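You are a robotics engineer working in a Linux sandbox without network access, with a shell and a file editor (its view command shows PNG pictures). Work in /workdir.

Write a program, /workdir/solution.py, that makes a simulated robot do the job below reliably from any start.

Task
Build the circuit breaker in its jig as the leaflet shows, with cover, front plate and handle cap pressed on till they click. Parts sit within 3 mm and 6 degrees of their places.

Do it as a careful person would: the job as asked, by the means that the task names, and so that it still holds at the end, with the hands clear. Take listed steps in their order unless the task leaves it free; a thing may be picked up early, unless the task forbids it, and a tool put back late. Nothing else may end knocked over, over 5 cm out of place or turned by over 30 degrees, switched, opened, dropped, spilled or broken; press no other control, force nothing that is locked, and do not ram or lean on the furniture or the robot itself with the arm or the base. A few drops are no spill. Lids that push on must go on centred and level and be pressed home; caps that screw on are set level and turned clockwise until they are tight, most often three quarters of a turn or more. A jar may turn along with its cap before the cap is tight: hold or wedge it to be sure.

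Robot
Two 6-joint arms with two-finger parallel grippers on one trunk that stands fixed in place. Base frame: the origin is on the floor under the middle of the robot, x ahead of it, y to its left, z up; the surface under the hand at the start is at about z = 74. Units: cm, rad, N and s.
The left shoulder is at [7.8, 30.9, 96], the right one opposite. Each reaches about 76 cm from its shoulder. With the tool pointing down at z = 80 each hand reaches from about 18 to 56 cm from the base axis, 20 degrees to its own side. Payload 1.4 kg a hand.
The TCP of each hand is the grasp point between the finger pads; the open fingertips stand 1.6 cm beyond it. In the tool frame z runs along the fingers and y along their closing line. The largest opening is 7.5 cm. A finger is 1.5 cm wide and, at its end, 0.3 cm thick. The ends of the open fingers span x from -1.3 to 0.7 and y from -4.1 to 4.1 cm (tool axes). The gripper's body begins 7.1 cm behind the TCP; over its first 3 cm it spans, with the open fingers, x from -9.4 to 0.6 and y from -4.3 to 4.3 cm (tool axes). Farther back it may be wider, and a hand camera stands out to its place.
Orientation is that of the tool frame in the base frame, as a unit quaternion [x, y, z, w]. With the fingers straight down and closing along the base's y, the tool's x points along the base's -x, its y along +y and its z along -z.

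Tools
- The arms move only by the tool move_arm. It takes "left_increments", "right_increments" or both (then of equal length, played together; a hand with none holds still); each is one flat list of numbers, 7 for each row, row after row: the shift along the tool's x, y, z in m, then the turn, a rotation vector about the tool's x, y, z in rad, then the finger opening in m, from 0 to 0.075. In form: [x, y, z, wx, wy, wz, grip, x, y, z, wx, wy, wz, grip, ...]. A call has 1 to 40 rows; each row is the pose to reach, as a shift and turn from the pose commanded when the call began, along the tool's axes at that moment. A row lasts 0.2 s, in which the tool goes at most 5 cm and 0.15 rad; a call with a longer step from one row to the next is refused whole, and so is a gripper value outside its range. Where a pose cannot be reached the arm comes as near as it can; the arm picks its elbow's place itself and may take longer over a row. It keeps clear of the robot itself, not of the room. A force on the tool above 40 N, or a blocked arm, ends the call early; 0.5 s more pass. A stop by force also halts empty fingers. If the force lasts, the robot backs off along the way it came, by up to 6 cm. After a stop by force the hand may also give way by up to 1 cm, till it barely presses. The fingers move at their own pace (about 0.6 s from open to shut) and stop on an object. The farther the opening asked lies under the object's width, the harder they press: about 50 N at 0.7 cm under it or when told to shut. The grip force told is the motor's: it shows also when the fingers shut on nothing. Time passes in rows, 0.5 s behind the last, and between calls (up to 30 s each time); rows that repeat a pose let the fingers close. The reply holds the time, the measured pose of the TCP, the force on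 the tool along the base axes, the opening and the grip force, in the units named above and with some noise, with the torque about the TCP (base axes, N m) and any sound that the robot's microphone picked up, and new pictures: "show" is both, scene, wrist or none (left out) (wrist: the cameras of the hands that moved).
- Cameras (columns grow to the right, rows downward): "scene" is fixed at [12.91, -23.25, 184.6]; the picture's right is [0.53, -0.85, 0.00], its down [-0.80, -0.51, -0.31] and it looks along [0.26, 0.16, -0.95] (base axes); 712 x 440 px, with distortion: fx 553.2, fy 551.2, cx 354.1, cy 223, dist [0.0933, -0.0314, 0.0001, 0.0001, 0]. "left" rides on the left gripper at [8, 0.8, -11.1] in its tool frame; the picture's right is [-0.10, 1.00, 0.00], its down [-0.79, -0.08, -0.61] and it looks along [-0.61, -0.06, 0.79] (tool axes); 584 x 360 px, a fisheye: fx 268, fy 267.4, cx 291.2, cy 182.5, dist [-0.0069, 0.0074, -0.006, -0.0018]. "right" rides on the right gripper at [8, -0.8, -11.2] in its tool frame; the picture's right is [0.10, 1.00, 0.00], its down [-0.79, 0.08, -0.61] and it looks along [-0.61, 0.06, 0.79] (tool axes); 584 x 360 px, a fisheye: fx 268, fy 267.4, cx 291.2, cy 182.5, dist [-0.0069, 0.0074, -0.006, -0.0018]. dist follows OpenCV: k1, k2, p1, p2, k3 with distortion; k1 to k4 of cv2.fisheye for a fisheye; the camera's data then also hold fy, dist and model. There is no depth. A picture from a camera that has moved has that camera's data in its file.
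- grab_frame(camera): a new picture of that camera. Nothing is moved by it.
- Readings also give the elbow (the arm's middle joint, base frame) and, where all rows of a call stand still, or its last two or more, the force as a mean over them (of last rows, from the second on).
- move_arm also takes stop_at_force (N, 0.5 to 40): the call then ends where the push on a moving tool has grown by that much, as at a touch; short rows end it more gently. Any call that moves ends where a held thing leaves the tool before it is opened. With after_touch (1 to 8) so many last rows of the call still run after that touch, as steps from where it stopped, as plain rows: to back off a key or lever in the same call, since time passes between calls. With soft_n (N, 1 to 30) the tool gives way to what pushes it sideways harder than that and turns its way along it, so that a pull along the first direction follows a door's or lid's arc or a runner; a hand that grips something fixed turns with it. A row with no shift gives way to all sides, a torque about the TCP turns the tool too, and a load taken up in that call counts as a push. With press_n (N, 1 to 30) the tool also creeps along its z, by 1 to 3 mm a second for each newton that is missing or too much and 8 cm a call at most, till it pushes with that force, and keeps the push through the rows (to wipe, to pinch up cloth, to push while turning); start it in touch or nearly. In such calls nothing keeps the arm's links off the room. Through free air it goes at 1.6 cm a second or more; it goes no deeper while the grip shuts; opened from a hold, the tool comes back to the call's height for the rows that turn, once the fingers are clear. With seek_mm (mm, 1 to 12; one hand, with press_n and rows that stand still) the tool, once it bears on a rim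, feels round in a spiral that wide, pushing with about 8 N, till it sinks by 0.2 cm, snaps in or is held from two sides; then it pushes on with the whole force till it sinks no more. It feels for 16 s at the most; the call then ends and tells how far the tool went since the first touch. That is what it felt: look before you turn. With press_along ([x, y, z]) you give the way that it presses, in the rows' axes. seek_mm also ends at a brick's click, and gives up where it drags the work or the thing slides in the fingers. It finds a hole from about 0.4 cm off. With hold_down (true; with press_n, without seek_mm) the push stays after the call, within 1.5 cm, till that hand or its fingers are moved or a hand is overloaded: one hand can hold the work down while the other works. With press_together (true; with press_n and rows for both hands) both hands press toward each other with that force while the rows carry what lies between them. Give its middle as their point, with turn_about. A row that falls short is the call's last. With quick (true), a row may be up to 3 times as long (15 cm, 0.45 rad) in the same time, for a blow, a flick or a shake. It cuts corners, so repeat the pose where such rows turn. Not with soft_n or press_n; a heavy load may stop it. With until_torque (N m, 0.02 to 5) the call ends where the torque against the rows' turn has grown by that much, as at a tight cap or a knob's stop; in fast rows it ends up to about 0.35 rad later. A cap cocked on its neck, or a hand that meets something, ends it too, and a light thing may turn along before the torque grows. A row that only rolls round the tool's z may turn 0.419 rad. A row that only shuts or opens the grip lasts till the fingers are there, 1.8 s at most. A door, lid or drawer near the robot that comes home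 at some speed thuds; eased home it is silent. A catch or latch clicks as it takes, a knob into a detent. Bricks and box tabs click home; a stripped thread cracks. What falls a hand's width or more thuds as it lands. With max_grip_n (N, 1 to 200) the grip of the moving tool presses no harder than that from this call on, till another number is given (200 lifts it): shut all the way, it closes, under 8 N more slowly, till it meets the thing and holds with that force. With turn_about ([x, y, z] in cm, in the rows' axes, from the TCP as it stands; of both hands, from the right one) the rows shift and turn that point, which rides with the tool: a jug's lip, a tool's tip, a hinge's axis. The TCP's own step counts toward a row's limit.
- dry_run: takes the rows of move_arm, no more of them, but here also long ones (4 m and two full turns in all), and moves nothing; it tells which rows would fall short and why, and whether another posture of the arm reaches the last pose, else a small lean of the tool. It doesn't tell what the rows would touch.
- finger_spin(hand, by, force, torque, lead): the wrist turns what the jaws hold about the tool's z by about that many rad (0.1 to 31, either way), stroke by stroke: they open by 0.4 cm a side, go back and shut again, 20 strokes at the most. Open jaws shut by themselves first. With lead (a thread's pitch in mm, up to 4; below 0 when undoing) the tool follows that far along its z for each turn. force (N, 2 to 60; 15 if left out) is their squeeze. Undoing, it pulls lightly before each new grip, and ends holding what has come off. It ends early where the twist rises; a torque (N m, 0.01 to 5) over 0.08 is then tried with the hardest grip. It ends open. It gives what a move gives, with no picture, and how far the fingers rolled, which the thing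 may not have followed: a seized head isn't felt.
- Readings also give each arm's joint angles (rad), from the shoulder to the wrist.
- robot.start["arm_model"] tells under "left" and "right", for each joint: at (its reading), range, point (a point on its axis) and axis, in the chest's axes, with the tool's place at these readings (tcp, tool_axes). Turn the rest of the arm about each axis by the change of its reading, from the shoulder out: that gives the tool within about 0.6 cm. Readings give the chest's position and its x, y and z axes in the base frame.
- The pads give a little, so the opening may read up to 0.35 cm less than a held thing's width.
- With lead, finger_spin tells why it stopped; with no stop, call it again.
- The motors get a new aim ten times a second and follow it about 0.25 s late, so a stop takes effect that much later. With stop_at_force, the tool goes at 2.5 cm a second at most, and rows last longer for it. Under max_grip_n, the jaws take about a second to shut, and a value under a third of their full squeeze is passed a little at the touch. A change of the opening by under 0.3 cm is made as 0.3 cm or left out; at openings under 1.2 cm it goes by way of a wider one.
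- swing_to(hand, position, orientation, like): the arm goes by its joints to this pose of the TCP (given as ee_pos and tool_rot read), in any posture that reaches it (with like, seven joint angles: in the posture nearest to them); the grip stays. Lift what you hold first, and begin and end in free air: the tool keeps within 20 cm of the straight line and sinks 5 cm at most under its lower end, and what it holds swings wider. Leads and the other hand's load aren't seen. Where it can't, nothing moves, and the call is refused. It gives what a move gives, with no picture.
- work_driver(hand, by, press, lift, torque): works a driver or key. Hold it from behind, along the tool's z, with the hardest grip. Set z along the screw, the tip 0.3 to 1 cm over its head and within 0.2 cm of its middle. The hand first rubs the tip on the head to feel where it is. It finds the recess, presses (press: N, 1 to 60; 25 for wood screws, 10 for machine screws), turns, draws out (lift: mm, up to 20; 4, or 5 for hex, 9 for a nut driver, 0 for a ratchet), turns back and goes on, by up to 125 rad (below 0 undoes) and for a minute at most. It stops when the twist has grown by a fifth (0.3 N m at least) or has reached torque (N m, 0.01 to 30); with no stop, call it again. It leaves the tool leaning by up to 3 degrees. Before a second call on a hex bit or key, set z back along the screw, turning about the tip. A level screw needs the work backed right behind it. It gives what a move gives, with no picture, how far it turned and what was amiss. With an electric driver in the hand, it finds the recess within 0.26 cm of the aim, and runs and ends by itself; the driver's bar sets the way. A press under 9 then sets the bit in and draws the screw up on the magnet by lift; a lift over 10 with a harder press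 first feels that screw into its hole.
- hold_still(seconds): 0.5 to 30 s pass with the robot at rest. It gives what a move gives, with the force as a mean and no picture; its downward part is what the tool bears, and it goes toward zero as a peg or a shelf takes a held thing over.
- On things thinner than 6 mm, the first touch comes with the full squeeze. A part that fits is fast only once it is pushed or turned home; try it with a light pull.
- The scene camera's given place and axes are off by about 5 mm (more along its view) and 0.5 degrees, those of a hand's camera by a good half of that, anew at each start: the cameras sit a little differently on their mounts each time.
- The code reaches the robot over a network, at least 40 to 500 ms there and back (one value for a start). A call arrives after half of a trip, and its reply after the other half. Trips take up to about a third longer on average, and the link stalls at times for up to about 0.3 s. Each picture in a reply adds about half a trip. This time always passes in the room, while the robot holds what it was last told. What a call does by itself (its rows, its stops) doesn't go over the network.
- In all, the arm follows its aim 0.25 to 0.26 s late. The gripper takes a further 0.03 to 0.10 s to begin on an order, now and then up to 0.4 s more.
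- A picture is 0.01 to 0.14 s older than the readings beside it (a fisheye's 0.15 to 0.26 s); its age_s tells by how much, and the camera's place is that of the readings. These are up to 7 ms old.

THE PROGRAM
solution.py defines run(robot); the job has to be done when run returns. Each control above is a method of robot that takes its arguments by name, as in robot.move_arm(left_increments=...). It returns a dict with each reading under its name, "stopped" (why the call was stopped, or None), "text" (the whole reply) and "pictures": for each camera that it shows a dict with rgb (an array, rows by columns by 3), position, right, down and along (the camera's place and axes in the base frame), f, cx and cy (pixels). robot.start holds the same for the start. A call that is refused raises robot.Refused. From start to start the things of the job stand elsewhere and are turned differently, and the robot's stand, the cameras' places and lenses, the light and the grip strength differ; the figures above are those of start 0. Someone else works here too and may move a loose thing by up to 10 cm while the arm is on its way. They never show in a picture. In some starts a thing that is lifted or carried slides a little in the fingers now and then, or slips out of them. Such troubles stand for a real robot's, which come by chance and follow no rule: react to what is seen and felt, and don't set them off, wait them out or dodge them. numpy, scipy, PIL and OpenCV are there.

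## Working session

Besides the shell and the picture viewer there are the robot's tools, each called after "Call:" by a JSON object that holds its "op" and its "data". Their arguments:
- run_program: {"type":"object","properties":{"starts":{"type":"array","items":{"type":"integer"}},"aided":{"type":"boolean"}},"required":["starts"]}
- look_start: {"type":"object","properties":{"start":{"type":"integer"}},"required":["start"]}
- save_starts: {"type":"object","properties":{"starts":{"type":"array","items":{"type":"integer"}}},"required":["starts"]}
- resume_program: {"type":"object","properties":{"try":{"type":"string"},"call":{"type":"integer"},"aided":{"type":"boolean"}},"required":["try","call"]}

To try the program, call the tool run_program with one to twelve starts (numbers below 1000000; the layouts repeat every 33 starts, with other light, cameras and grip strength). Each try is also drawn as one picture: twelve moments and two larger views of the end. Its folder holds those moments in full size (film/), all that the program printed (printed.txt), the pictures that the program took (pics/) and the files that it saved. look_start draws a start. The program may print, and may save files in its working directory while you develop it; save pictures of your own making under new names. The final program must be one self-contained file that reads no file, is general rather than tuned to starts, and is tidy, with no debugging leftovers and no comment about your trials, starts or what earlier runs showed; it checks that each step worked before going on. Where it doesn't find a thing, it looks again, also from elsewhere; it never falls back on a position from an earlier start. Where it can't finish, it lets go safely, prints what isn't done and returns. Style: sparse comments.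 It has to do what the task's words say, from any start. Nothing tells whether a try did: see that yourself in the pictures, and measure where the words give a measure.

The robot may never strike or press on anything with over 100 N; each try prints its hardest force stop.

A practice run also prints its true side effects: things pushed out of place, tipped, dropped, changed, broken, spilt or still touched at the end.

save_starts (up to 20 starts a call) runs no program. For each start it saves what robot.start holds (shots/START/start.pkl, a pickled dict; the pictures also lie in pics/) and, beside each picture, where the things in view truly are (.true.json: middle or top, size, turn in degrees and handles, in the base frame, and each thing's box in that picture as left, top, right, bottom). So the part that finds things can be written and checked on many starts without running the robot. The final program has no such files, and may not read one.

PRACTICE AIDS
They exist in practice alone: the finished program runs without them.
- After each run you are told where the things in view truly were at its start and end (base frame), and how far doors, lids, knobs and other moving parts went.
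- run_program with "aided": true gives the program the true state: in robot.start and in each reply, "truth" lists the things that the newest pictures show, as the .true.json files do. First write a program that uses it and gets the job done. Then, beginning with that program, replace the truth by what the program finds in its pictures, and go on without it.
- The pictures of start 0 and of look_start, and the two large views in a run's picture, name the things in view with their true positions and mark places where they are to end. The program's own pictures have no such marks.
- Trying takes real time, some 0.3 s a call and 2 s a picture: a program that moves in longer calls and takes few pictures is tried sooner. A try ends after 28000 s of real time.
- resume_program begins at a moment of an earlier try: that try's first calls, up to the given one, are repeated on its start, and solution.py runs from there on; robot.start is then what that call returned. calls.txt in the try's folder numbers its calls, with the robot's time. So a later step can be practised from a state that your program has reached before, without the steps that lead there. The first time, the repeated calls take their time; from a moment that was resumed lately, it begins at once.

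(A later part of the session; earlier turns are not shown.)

Call:
{"op": "run_program", "data": {"starts": [172,173,174,175,176,177,178,179,180,181,182,183]}}

```text
start 172: the program ran to its end; ended at 1216 s after 526 calls; force stops 0; side effects: none; picture: runs/044_start172/film.png
truly, at the start (base frame, cm): fixed contact middle [56.2, 13.1, 75.7], turned -123.0 degrees; splitter pack middle [65.7, 14.7, 76.0], turned -61.0 degrees; trip unit middle [58.8, -25.5, 76.2], turned 126.0 degrees; fixed contact middle [42.1, 14.3, 75.7], turned -28.0 degrees; splitter pack middle [28.2, 16.5, 76.0], turned -98.0 degrees; trip unit middle [50.8, -34.3, 76.2], turned 126.0 degrees; fixed contact middle [64.7, 29.4, 75.7], turned -180.0 degrees; splitter pack middle [46.5, 5.4, 76.0], turned -163.0 degrees; trip unit middle [49.4, -23.8, 76.2], turned -105.0 degrees; contact crossbar middle [29.9, -4.9, 75.3], turned -111.0 degrees; toggle mechanism middle [61.6, -5.3, 77.8], turned -30.0 degrees; alarm switch middle [59.7, -11.8, 75.1], turned -27.0 degrees; shunt release middle [52.3, -45.0, 75.1], turned -73.0 degrees; phase barrier middle [41.1, 24.0, 77.3], turned 0.0 degrees; phase barrier middle [43.7, 24.0, 77.3], turned 0.0 degrees; phase barrier middle [46.3, 24.0, 77.3], turned 0.0 degrees
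truly, at the end (base frame, cm): fixed contact middle [50.2, -6.6, 77.0], turned -90.0 degrees; trip unit middle [39.6, -13.4, 77.5], turned -90.0 degrees; fixed contact middle [50.2, -10.0, 77.0], turned -90.0 degrees; trip unit middle [39.6, -6.7, 77.5], turned -90.0 degrees; fixed contact middle [50.2, -13.4, 77.0], turned -90.0 degrees; trip unit middle [39.6, -10.0, 77.5], turned -90.0 degrees; phase barrier middle [55.1, -11.7, 78.0], turned -90.0 degrees; phase barrier middle [55.1, -8.3, 78.0], turned -90.0 degrees; phase barrier middle [35.0, -8.3, 78.0], turned 90.0 degrees; phase barrier middle [35.0, -11.8, 78.0], turned 90.0 degrees; vented cover middle [45.0, -10.0, 79.3], turned -90.0 degrees; front plate middle [45.0, -10.0, 81.1], turned -90.0 degrees; handle cap middle [45.0, -10.1, 83.1], turned -89.0 degrees
The circuit breaker is built.

start 173: the program ran to its end; ended at 1787 s after 672 calls; force stops 0; side effects: none; picture: runs/044_start173/film.png
truly, at the start (base frame, cm): fixed contact middle [37.3, 21.1, 75.7], turned 95.0 degrees; splitter pack middle [29.8, -10.5, 76.0], turned -127.0 degrees; trip unit middle [57.7, -4.4, 76.2], turned -61.0 degrees; fixed contact middle [30.6, 42.2, 75.7], turned -161.0 degrees; splitter pack middle [45.2, 17.4, 76.0], turned -66.0 degrees; trip unit middle [50.3, -46.9, 76.2], turned 103.0 degrees; fixed contact middle [52.5, 17.3, 75.7], turned 103.0 degrees; splitter pack middle [55.6, 28.5, 76.0], turned 22.0 degrees; trip unit middle [62.3, -34.6, 76.2], turned -9.0 degrees; contact crossbar middle [44.0, 9.5, 75.3], turned 167.0 degrees; toggle mechanism middle [32.4, 13.0, 77.8], turned 163.0 degrees; alarm switch middle [57.9, -24.9, 75.1], turned 14.0 degrees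; shunt release middle [49.5, -24.1, 75.1], turned -48.0 degrees; phase barrier middle [41.1, 29.0, 77.3], turned 0.0 degrees; phase barrier middle [43.7, 29.0, 77.3], turned 0.0 degrees; phase barrier middle [46.3, 29.0, 77.3], turned 0.0 degrees
truly, at the end (base frame, cm): fixed contact middle [50.2, -8.4, 77.0], turned -89.0 degrees; trip unit middle [39.6, -4.9, 77.5], turned -90.0 degrees; fixed contact middle [50.2, -1.6, 77.0], turned -90.0 degrees; trip unit middle [39.6, -1.6, 77.5], turned -90.0 degrees; fixed contact middle [50.2, -4.9, 77.0], turned -90.0 degrees; trip unit middle [39.6, -8.4, 77.5], turned -90.0 degrees; toggle mechanism middle [44.7, -5.0, 79.0], turned -90.0 degrees; phase barrier middle [35.0, -3.3, 78.0], turned 90.0 degrees; phase barrier middle [35.0, -6.7, 78.0], turned 90.0 degrees; phase barrier middle [55.1, -3.3, 78.0], turned -90.0 degrees; phase barrier middle [55.1, -6.6, 78.0], turned -90.0 degrees; vented cover middle [45.0, -5.0, 79.3], turned -90.0 degrees; front plate middle [45.0, -5.0, 81.1], turned -89.0 degrees; handle cap middle [44.9, -5.0, 83.1], turned -89.0 degrees
The circuit breaker is built.

start 174: the program ran to its end; ended at 1736 s after 676 calls; force stops 0; side effects: none; picture: runs/044_start174/film.png
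truly, at the start (base frame, cm): fixed contact middle [60.0, 4.3, 75.7], turned -130.0 degrees; splitter pack middle [43.2, 19.6, 76.0], turned -28.0 degrees; trip unit middle [44.6, -36.3, 76.2], turned -19.0 degrees; fixed contact middle [38.5, 12.0, 75.7], turned 17.0 degrees; splitter pack middle [31.1, -7.5, 76.0], turned -151.0 degrees; trip unit middle [53.4, -33.5, 76.2], turned -119.0 degrees; fixed contact middle [59.4, 34.5, 75.7], turned 61.0 degrees; splitter pack middle [37.0, 38.2, 76.0], turned -136.0 degrees; trip unit middle [53.7, -19.3, 76.2], turned 87.0 degrees; contact crossbar middle [28.9, 7.5, 75.3], turned 92.0 degrees; toggle mechanism middle [51.4, 9.2, 77.8], turned -13.0 degrees; alarm switch middle [52.8, -27.0, 75.1], turned 35.0 degrees; shunt release middle [64.7, -35.2, 75.1], turned 145.0 degrees; phase barrier middle [41.1, 29.0, 77.3], turned 0.0 degrees; phase barrier middle [43.7, 29.0, 77.3], turned 0.0 degrees; phase barrier middle [46.3, 29.0, 77.3], turned 0.0 degrees
truly, at the end (base frame, cm): fixed contact middle [50.2, -1.7, 77.0], turned -90.0 degrees; trip unit middle [39.6, -5.1, 77.5], turned -90.0 degrees; fixed contact middle [50.2, -8.4, 77.0], turned -90.0 degrees; trip unit middle [39.6, -1.7, 77.5], turned -90.0 degrees; fixed contact middle [50.1, -5.0, 77.0], turned -90.0 degrees; trip unit middle [39.6, -8.4, 77.5], turned -90.0 degrees; toggle mechanism middle [44.7, -5.0, 79.0], turned -90.0 degrees; phase barrier middle [35.0, -3.4, 78.0], turned 90.0 degrees; phase barrier middle [35.0, -6.8, 78.0], turned 90.0 degrees; phase barrier middle [55.1, -3.3, 78.0], turned -90.0 degrees; phase barrier middle [55.1, -6.7, 78.0], turned -90.0 degrees; vented cover middle [45.0, -5.0, 79.3], turned -90.0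 degrees; front plate middle [45.0, -5.0, 81.1], turned -90.0 degrees; handle cap middle [45.0, -5.0, 83.1], turned -90.0 degrees
The circuit breaker is built.

start 175: the program ran to its end; ended at 1232 s after 540 calls; force stops 0; side effects: none; picture: runs/044_start175/film.png
truly, at the start (base frame, cm): fixed contact middle [58.7, -35.4, 75.7], turned -75.0 degrees; splitter pack middle [60.1, 8.0, 76.0], turned 66.0 degrees; trip unit middle [61.2, -9.9, 76.2], turned -37.0 degrees; fixed contact middle [55.1, -1.7, 75.7], turned -15.0 degrees; splitter pack middle [32.7, 31.2, 76.0], turned 18.0 degrees; trip unit middle [52.6, -51.0, 76.2], turned -7.0 degrees; fixed contact middle [41.8, 6.4, 75.7], turned 19.0 degrees; splitter pack middle [30.9, -17.2, 76.0], turned 161.0 degrees; trip unit middle [31.8, -53.6, 76.2], turned 149.0 degrees; contact crossbar middle [52.0, 30.7, 75.3], turned -15.0 degrees; toggle mechanism middle [65.2, 18.5, 77.8], turned -120.0 degrees; alarm switch middle [39.8, -52.4, 75.1], turned 158.0 degrees; shunt release middle [48.3, -42.6, 75.1], turned 51.0 degrees; phase barrier middle [41.1, 19.0, 77.3], turned 0.0 degrees; phase barrier middle [43.7, 19.0, 77.3], turned 0.0 degrees; phase barrier middle [46.3, 19.0, 77.3], turned 0.0 degrees
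truly, at the end (base frame, cm): fixed contact middle [50.2, -11.7, 77.0], turned -90.0 degrees; trip unit middle [39.6, -18.4, 77.5], turned -90.0 degrees; fixed contact middle [50.2, -18.5, 77.0], turned -90.0 degrees; trip unit middle [39.5, -11.6, 77.5], turned -90.0 degrees; fixed contact middle [50.2, -15.0, 77.0], turned -90.0 degrees; trip unit middle [39.6, -15.1, 77.5], turned -90.0 degrees; toggle mechanism middle [44.9, -15.1, 79.0], turned -90.0 degrees; phase barrier middle [55.1, -16.7, 78.0], turned -90.0 degrees; phase barrier middle [55.1, -13.3, 78.0], turned -90.0 degrees; phase barrier middle [35.0, -13.4, 78.0], turned 90.0 degrees; phase barrier middle [35.0, -16.8, 78.0], turned 90.0 degrees; vented cover middle [45.0, -15.0, 79.3], turned -90.0 degrees; front plate middle [45.0, -15.0, 81.1], turned -90.0 degrees; handle cap middle [45.1, -15.1, 83.1], turned 91.0 degrees
The circuit breaker is built.

start 176: the program ran to its end; ended at 1234 s after 509 calls; force stops 0; side effects: none; picture: runs/044_start176/film.png
truly, at the start (base frame, cm): fixed contact middle [60.7, 0.3, 75.7], turned -38.0 degrees; splitter pack middle [68.1, 1.3, 76.0], turned 155.0 degrees; trip unit middle [33.7, -32.5, 76.2], turned -180.0 degrees; fixed contact middle [62.9, 9.3, 75.7], turned 116.0 degrees; splitter pack middle [46.4, 24.0, 76.0], turned -163.0 degrees; trip unit middle [59.3, -35.2, 76.2], turned -60.0 degrees; fixed contact middle [39.5, -2.8, 75.7], turned -79.0 degrees; splitter pack middle [61.3, -18.8, 76.0], turned -84.0 degrees; trip unit middle [46.9, -49.6, 76.2], turned -150.0 degrees; contact crossbar middle [50.7, -3.4, 75.3], turned 26.0 degrees; toggle mechanism middle [36.0, -21.1, 77.8], turned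 -160.0 degrees; alarm switch middle [50.4, -56.9, 75.1], turned -2.0 degrees; shunt release middle [64.4, -28.0, 75.1], turned 20.0 degrees; phase barrier middle [46.1, 14.0, 77.3], turned 0.0 degrees; phase barrier middle [48.7, 14.0, 77.3], turned 0.0 degrees; phase barrier middle [51.3, 14.0, 77.3], turned 0.0 degrees
truly, at the end (base frame, cm): fixed contact middle [55.2, -23.4, 77.0], turned -90.0 degrees; trip unit middle [44.6, -20.1, 77.5], turned -90.0 degrees; fixed contact middle [55.2, -16.6, 77.0], turned -90.0 degrees; trip unit middle [44.6, -23.4, 77.5], turned -90.0 degrees; fixed contact middle [55.2, -20.0, 77.0], turned -90.0 degrees; trip unit middle [44.5, -16.6, 77.5], turned -90.0 degrees; phase barrier middle [60.1, -21.7, 78.0], turned -90.0 degrees; phase barrier middle [60.1, -18.3, 78.0], turned -90.0 degrees; phase barrier middle [40.0, -21.8, 78.0], turned 90.0 degrees; phase barrier middle [40.0, -18.4, 78.0], turned 90.0 degrees; vented cover middle [50.0, -20.0, 79.3], turned -90.0 degrees; front plate middle [50.0, -20.0, 81.1], turned -90.0 degrees; handle cap middle [49.9, -20.1, 83.1], turned 90.0 degrees
The circuit breaker is built.

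start 177: the program ran to its end; ended at 1418 s after 600 calls; force stops 0; side effects: none; picture: runs/044_start177/film.png
truly, at the start (base frame, cm): fixed contact middle [27.9, 12.9, 75.7], turned 95.0 degrees; splitter pack middle [37.6, 13.1, 76.0], turned -11.0 degrees; trip unit middle [50.9, -24.5, 76.2], turned -9.0 degrees; fixed contact middle [52.2, 25.7, 75.7], turned 62.0 degrees; splitter pack middle [24.8, -4.5, 76.0], turned -11.0 degrees; trip unit middle [42.6, -29.2, 76.2], turned 152.0 degrees; fixed contact middle [45.2, 8.0, 75.7], turned -120.0 degrees; splitter pack middle [53.1, 5.9, 76.0], turned 104.0 degrees; trip unit middle [38.2, -52.5, 76.2], turned 102.0 degrees; contact crossbar middle [30.9, 3.8, 75.3], turned -1.0 degrees; toggle mechanism middle [47.0, 32.8, 77.8], turned 152.0 degrees; alarm switch middle [51.7, -33.1, 75.1], turned 21.0 degrees; shunt release middle [55.3, -40.4, 75.1], turned -115.0 degrees; phase barrier middle [36.1, 24.0, 77.3], turned 0.0 degrees; phase barrier middle [38.7, 24.0, 77.3], turned 0.0 degrees; phase barrier middle [41.3, 24.0, 77.3], turned 0.0 degrees
truly, at the end (base frame, cm): fixed contact middle [45.2, -13.4, 77.0], turned -90.0 degrees; trip unit middle [34.6, -10.0, 77.5], turned -90.0 degrees; fixed contact middle [45.2, -6.6, 77.0], turned -90.0 degrees; trip unit middle [34.6, -6.6, 77.5], turned -90.0 degrees; fixed contact middle [45.2, -10.0, 77.0], turned -90.0 degrees; trip unit middle [34.5, -13.4, 77.5], turned -90.0 degrees; phase barrier middle [50.1, -11.6, 78.0], turned -90.0 degrees; phase barrier middle [50.1, -8.3, 78.0], turned -90.0 degrees; phase barrier middle [30.0, -8.2, 78.0], turned 90.0 degrees; phase barrier middle [30.0, -11.7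, 78.0], turned 90.0 degrees; vented cover middle [40.0, -10.0, 79.3], turned -90.0 degrees; front plate middle [40.0, -10.0, 81.1], turned -90.0 degrees; handle cap middle [40.0, -10.0, 83.1], turned 89.0 degrees
The circuit breaker is built.

start 178: the program ran to its end; ended at 765 s after 247 calls; force stops 0; side effects: none; picture: runs/044_start178/film.png
truly, at the start (base frame, cm): fixed contact middle [41.9, 28.5, 75.7], turned -78.0 degrees; splitter pack middle [56.9, 18.7, 76.0], turned -30.0 degrees; trip unit middle [68.2, 7.6, 76.2], turned -166.0 degrees; fixed contact middle [38.4, 5.5, 75.7], turned -25.0 degrees; splitter pack middle [42.1, -2.8, 76.0], turned -107.0 degrees; trip unit middle [68.4, -19.0, 76.2], turned 102.0 degrees; fixed contact middle [60.4, 10.0, 75.7], turned -131.0 degrees; splitter pack middle [78.7, 18.0, 76.0], turned -42.0 degrees; trip unit middle [38.5, -22.4, 76.2], turned 4.0 degrees; contact crossbar middle [44.0, 19.4, 75.3], turned 5.0 degrees; toggle mechanism middle [42.0, 37.2, 77.8], turned 28.0 degrees; alarm switch middle [40.0, -11.2, 75.1], turned 126.0 degrees; shunt release middle [47.1, -48.0, 75.1], turned 76.0 degrees; phase barrier middle [51.1, 29.0, 77.3], turned 0.0 degrees; phase barrier middle [53.7, 29.0, 77.3], turned 0.0 degrees; phase barrier middle [56.3, 29.0, 77.3], turned 0.0 degrees
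truly, at the end (base frame, cm): fixed contact middle [60.2, -1.7, 77.0], turned -90.0 degrees; splitter pack middle [59.7, -1.6, 77.8], turned -90.0 degrees; trip unit middle [68.2, 7.6, 76.2], turned -166.0 degrees; fixed contact middle [60.2, -5.0, 77.0], turned -90.0 degrees; splitter pack middle [59.8, -5.1, 77.8], turned -90.0 degrees; trip unit middle [68.4, -19.0, 76.2], turned 102.0 degrees; fixed contact middle [60.1, -8.4, 77.0], turned -90.0 degrees; splitter pack middle [79.6, 15.9, 76.0], turned 159.0 degrees; trip unit middle [38.5, -22.4, 76.2], turned 4.0 degrees; contact crossbar middle [44.0, 19.4, 75.3], turned 5.0 degrees; toggle mechanism middle [42.0, 37.2, 77.8], turned 28.0 degrees; alarm switch middle [40.0, -11.2, 75.1], turned 126.0 degrees; shunt release middle [47.1, -48.0, 75.1], turned 76.0 degrees; phase barrier middle [51.1, 29.0, 77.3], turned 0.0 degrees; phase barrier middle [53.7, 29.0, 77.3], turned 0.0 degrees; phase barrier middle [56.3, 29.0, 77.3], turned 0.0 degrees
Stopped: the splitter pack cannot be taken hold of where it lies. Not fitted: splitter pack, trip unit, trip unit, trip unit, contact crossbar, toggle mechanism, cover, alarm switch, shunt release, front plate, handle cap, phase barrier, phase barrier, phase barrier, phase barrier.

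start 179: the program ran to its end; ended at 1065 s after 443 calls; force stops 0; side effects: none; picture: runs/044_start179/film.png
truly, at the start (base frame, cm): fixed contact middle [51.1, -0.2, 75.7], turned -28.0 degrees; splitter pack middle [55.7, -12.1, 76.0], turned 72.0 degrees; trip unit middle [55.9, -40.4, 76.2], turned 79.0 degrees; fixed contact middle [26.2, -9.2, 75.7], turned 24.0 degrees; splitter pack middle [55.0, 20.3, 76.0], turned -40.0 degrees; trip unit middle [46.8, -38.1, 76.2], turned -104.0 degrees; fixed contact middle [39.1, -1.6, 75.7], turned -44.0 degrees; splitter pack middle [40.2, 5.9, 76.0], turned 43.0 degrees; trip unit middle [50.2, -28.2, 76.2], turned 149.0 degrees; contact crossbar middle [28.4, 1.2, 75.3], turned 46.0 degrees; toggle mechanism middle [27.0, 11.9, 77.8], turned 143.0 degrees; alarm switch middle [25.8, -15.7, 75.1], turned -146.0 degrees; shunt release middle [50.5, -52.7, 75.1], turned -12.0 degrees; phase barrier middle [36.1, 19.0, 77.3], turned 0.0 degrees; phase barrier middle [38.7, 19.0, 77.3], turned 0.0 degrees; phase barrier middle [41.3, 19.0, 77.3], turned 0.0 degrees
truly, at the end (base frame, cm): fixed contact middle [45.2, -18.5, 77.0], turned -90.0 degrees; trip unit middle [34.6, -18.5, 77.5], turned -90.0 degrees; fixed contact middle [45.2, -11.6, 77.0], turned -90.0 degrees; trip unit middle [34.6, -15.1, 77.5], turned -90.0 degrees; fixed contact middle [45.1, -15.1, 77.0], turned -90.0 degrees; trip unit middle [34.6, -11.7, 77.5], turned -90.0 degrees; toggle mechanism middle [39.8, -15.1, 79.0], turned -90.0 degrees; phase barrier middle [50.1, -16.7, 78.0], turned -90.0 degrees; phase barrier middle [50.1, -13.3, 78.0], turned -90.0 degrees; phase barrier middle [30.0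, -16.8, 78.0], turned 90.0 degrees; phase barrier middle [30.0, -13.4, 78.0], turned 90.0 degrees; vented cover middle [40.0, -15.0, 79.3], turned -90.0 degrees; front plate middle [40.0, -15.0, 81.1], turned -89.0 degrees; handle cap middle [40.1, -15.1, 83.1], turned 90.0 degrees
The circuit breaker is built.

start 180: the program ran to its end; ended at 1572 s after 617 calls; force stops 0; side effects: none; picture: runs/044_start180/film.png
truly, at the start (base frame, cm): fixed contact middle [39.4, 1.5, 75.7], turned -110.0 degrees; splitter pack middle [52.7, -4.3, 76.0], turned -162.0 degrees; trip unit middle [41.4, -47.7, 76.2], turned 64.0 degrees; fixed contact middle [45.8, 28.0, 75.7], turned -145.0 degrees; splitter pack middle [64.9, 6.0, 76.0], turned 57.0 degrees; trip unit middle [54.9, -19.3, 76.2], turned -50.0 degrees; fixed contact middle [52.5, 9.0, 75.7], turned 155.0 degrees; splitter pack middle [28.4, -6.5, 76.0], turned -158.0 degrees; trip unit middle [47.1, -29.9, 76.2], turned -77.0 degrees; contact crossbar middle [28.2, 2.2, 75.3], turned -146.0 degrees; toggle mechanism middle [46.8, -0.4, 77.8], turned 162.0 degrees; alarm switch middle [54.7, -27.1, 75.1], turned 32.0 degrees; shunt release middle [38.0, -57.6, 75.1], turned -155.0 degrees; phase barrier middle [36.1, 19.0, 77.3], turned 0.0 degrees; phase barrier middle [38.7, 19.0, 77.3], turned 0.0 degrees; phase barrier middle [41.3, 19.0, 77.3], turned 0.0 degrees
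truly, at the end (base frame, cm): fixed contact middle [45.2, -15.1, 77.0], turned -90.0 degrees; trip unit middle [34.6, -11.6, 77.5], turned -92.0 degrees; fixed contact middle [45.2, -18.4, 77.0], turned -90.0 degrees; trip unit middle [34.6, -18.5, 77.5], turned -90.0 degrees; fixed contact middle [45.2, -11.7, 77.0], turned -90.0 degrees; trip unit middle [34.6, -15.0, 77.5], turned -90.0 degrees; toggle mechanism middle [39.9, -15.1, 79.0], turned -90.0 degrees; phase barrier middle [50.1, -16.7, 78.0], turned -90.0 degrees; phase barrier middle [50.1, -13.3, 78.0], turned -90.0 degrees; phase barrier middle [30.0, -16.8, 78.0], turned 90.0 degrees; phase barrier middle [30.0, -13.3, 78.0], turned 90.0 degrees; vented cover middle [40.0, -15.0, 79.3], turned -90.0 degrees; front plate middle [40.0, -15.0, 81.1], turned -90.0 degrees; handle cap middle [40.1, -15.1, 83.1], turned 90.0 degrees
The circuit breaker is built.

start 181: the program ran to its end; ended at 1480 s after 547 calls; force stops 0; side effects: none; picture: runs/044_start181/film.png
truly, at the start (base frame, cm): fixed contact middle [51.4, 11.5, 75.7], turned 31.0 degrees; splitter pack middle [52.2, 4.7, 76.0], turned -150.0 degrees; trip unit middle [29.7, -20.1, 76.2], turned 122.0 degrees; fixed contact middle [59.1, -8.2, 75.7], turned 172.0 degrees; splitter pack middle [51.2, -0.9, 76.0], turned 36.0 degrees; trip unit middle [57.5, -33.9, 76.2], turned -61.0 degrees; fixed contact middle [45.1, 0.1, 75.7], turned 38.0 degrees; splitter pack middle [60.5, 12.0, 76.0], turned -64.0 degrees; trip unit middle [50.3, -45.6, 76.2], turned -134.0 degrees; contact crossbar middle [36.4, 8.6, 75.3], turned -64.0 degrees; toggle mechanism middle [64.4, 23.2, 77.8], turned 8.0 degrees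; alarm switch middle [29.9, -42.4, 75.1], turned -171.0 degrees; shunt release middle [30.0, -47.7, 75.1], turned -86.0 degrees; phase barrier middle [41.1, 19.0, 77.3], turned 0.0 degrees; phase barrier middle [43.7, 19.0, 77.3], turned 0.0 degrees; phase barrier middle [46.3, 19.0, 77.3], turned 0.0 degrees
truly, at the end (base frame, cm): fixed contact middle [50.2, -18.4, 77.0], turned -90.0 degrees; trip unit middle [39.6, -11.6, 77.5], turned -90.0 degrees; fixed contact middle [50.2, -11.6, 77.0], turned -89.0 degrees; trip unit middle [39.6, -18.4, 77.5], turned -90.0 degrees; fixed contact middle [50.2, -15.0, 77.0], turned -90.0 degrees; trip unit middle [39.6, -14.9, 77.5], turned -90.0 degrees; toggle mechanism middle [44.8, -15.0, 79.0], turned -89.0 degrees; phase barrier middle [55.1, -16.7, 78.0], turned -90.0 degrees; phase barrier middle [55.1, -13.2, 78.0], turned -90.0 degrees; phase barrier middle [35.0, -16.7, 78.0], turned 90.0 degrees; phase barrier middle [35.0, -13.3, 78.0], turned 90.0 degrees; vented cover middle [45.0, -15.0, 79.3], turned -90.0 degrees; front plate middle [45.0, -15.0, 81.1], turned -90.0 degrees; handle cap middle [45.0, -15.0, 83.1], turned -89.0 degrees
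The circuit breaker is built.

start 182: the program ran to its end; ended at 1258 s after 560 calls; force stops 0; side effects: none; picture: runs/044_start182/film.png
truly, at the start (base frame, cm): fixed contact middle [29.9, -6.7, 75.7], turned -42.0 degrees; splitter pack middle [42.7, 21.6, 76.0], turned 155.0 degrees; trip unit middle [57.9, -13.5, 76.2], turned 30.0 degrees; fixed contact middle [60.2, -1.0, 75.7], turned 160.0 degrees; splitter pack middle [45.4, 15.4, 76.0], turned 163.0 degrees; trip unit middle [46.4, -34.1, 76.2], turned -62.0 degrees; fixed contact middle [43.6, 8.4, 75.7], turned -170.0 degrees; splitter pack middle [59.0, 22.8, 76.0], turned -60.0 degrees; trip unit middle [62.2, -39.2, 76.2], turned 9.0 degrees; contact crossbar middle [53.5, 12.9, 75.3], turned 114.0 degrees; toggle mechanism middle [36.6, 19.0, 77.8], turned -119.0 degrees; alarm switch middle [59.7, -25.0, 75.1], turned -109.0 degrees; shunt release middle [32.3, -13.7, 75.1], turned 0.0 degrees; phase barrier middle [41.1, 29.0, 77.3], turned 0.0 degrees; phase barrier middle [43.7, 29.0, 77.3], turned 0.0 degrees; phase barrier middle [46.3, 29.0, 77.3], turned 0.0 degrees
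truly, at the end (base frame, cm): fixed contact middle [50.2, -5.0, 77.0], turned -90.0 degrees; trip unit middle [39.6, -1.6, 77.5], turned -90.0 degrees; fixed contact middle [50.2, -8.4, 77.0], turned -90.0 degrees; trip unit middle [39.6, -4.9, 77.5], turned -90.0 degrees; fixed contact middle [50.2, -1.6, 77.0], turned -91.0 degrees; trip unit middle [39.6, -8.5, 77.5], turned -90.0 degrees; phase barrier middle [55.1, -3.3, 78.0], turned -90.0 degrees; phase barrier middle [35.0, -3.3, 78.0], turned 90.0 degrees; phase barrier middle [35.0, -6.7, 78.0], turned 90.0 degrees; phase barrier middle [55.1, -6.7, 78.0], turned -90.0 degrees; vented cover middle [45.0, -5.0, 79.3], turned -90.0 degrees; front plate middle [45.0, -5.0, 81.1], turned -90.0 degrees; handle cap middle [45.0, -5.0, 83.1], turned -90.0 degrees
The circuit breaker is built.

start 183: the program ran to its end; ended at 1257 s after 535 calls; force stops 0; side effects: none; picture: runs/044_start183/film.png
truly, at the start (base frame, cm): fixed contact middle [55.3, -24.0, 75.7], turned -52.0 degrees; splitter pack middle [41.1, 17.9, 76.0], turned -172.0 degrees; trip unit middle [52.7, -37.0, 76.2], turned 69.0 degrees; fixed contact middle [48.2, -18.2, 75.7], turned 152.0 degrees; splitter pack middle [46.0, 13.7, 76.0], turned 104.0 degrees; trip unit middle [59.9, -0.2, 76.2], turned 146.0 degrees; fixed contact middle [55.4, 12.9, 75.7], turned 72.0 degrees; splitter pack middle [53.8, 32.7, 76.0], turned -148.0 degrees; trip unit middle [60.7, -9.9, 76.2], turned 103.0 degrees; contact crossbar middle [31.1, -0.2, 75.3], turned 102.0 degrees; toggle mechanism middle [63.7, 33.2, 77.8], turned -147.0 degrees; alarm switch middle [28.2, -16.5, 75.1], turned -176.0 degrees;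 shunt release middle [42.5, -35.4, 75.1], turned -79.0 degrees; phase barrier middle [41.1, 29.0, 77.3], turned 0.0 degrees; phase barrier middle [43.7, 29.0, 77.3], turned 0.0 degrees; phase barrier middle [46.3, 29.0, 77.3], turned 0.0 degrees
truly, at the end (base frame, cm): fixed contact middle [50.2, -1.6, 77.0], turned -91.0 degrees; trip unit middle [39.6, -5.0, 77.5], turned -90.0 degrees; fixed contact middle [50.2, -5.0, 77.0], turned -90.0 degrees; trip unit middle [39.6, -8.5, 77.5], turned -90.0 degrees; fixed contact middle [50.2, -8.4, 77.0], turned -89.0 degrees; trip unit middle [39.5, -1.6, 77.5], turned -90.0 degrees; phase barrier middle [35.0, -3.3, 78.0], turned 90.0 degrees; phase barrier middle [55.1, -3.3, 78.0], turned -90.0 degrees; phase barrier middle [55.1, -6.7, 78.0], turned -90.0 degrees; phase barrier middle [35.0, -6.7, 78.0], turned 90.0 degrees; vented cover middle [45.0, -5.0, 79.3], turned -90.0 degrees; front plate middle [45.0, -5.0, 81.1], turned -89.0 degrees; handle cap middle [45.0, -5.0, 83.1], turned 91.0 degrees
The circuit breaker is built.
```

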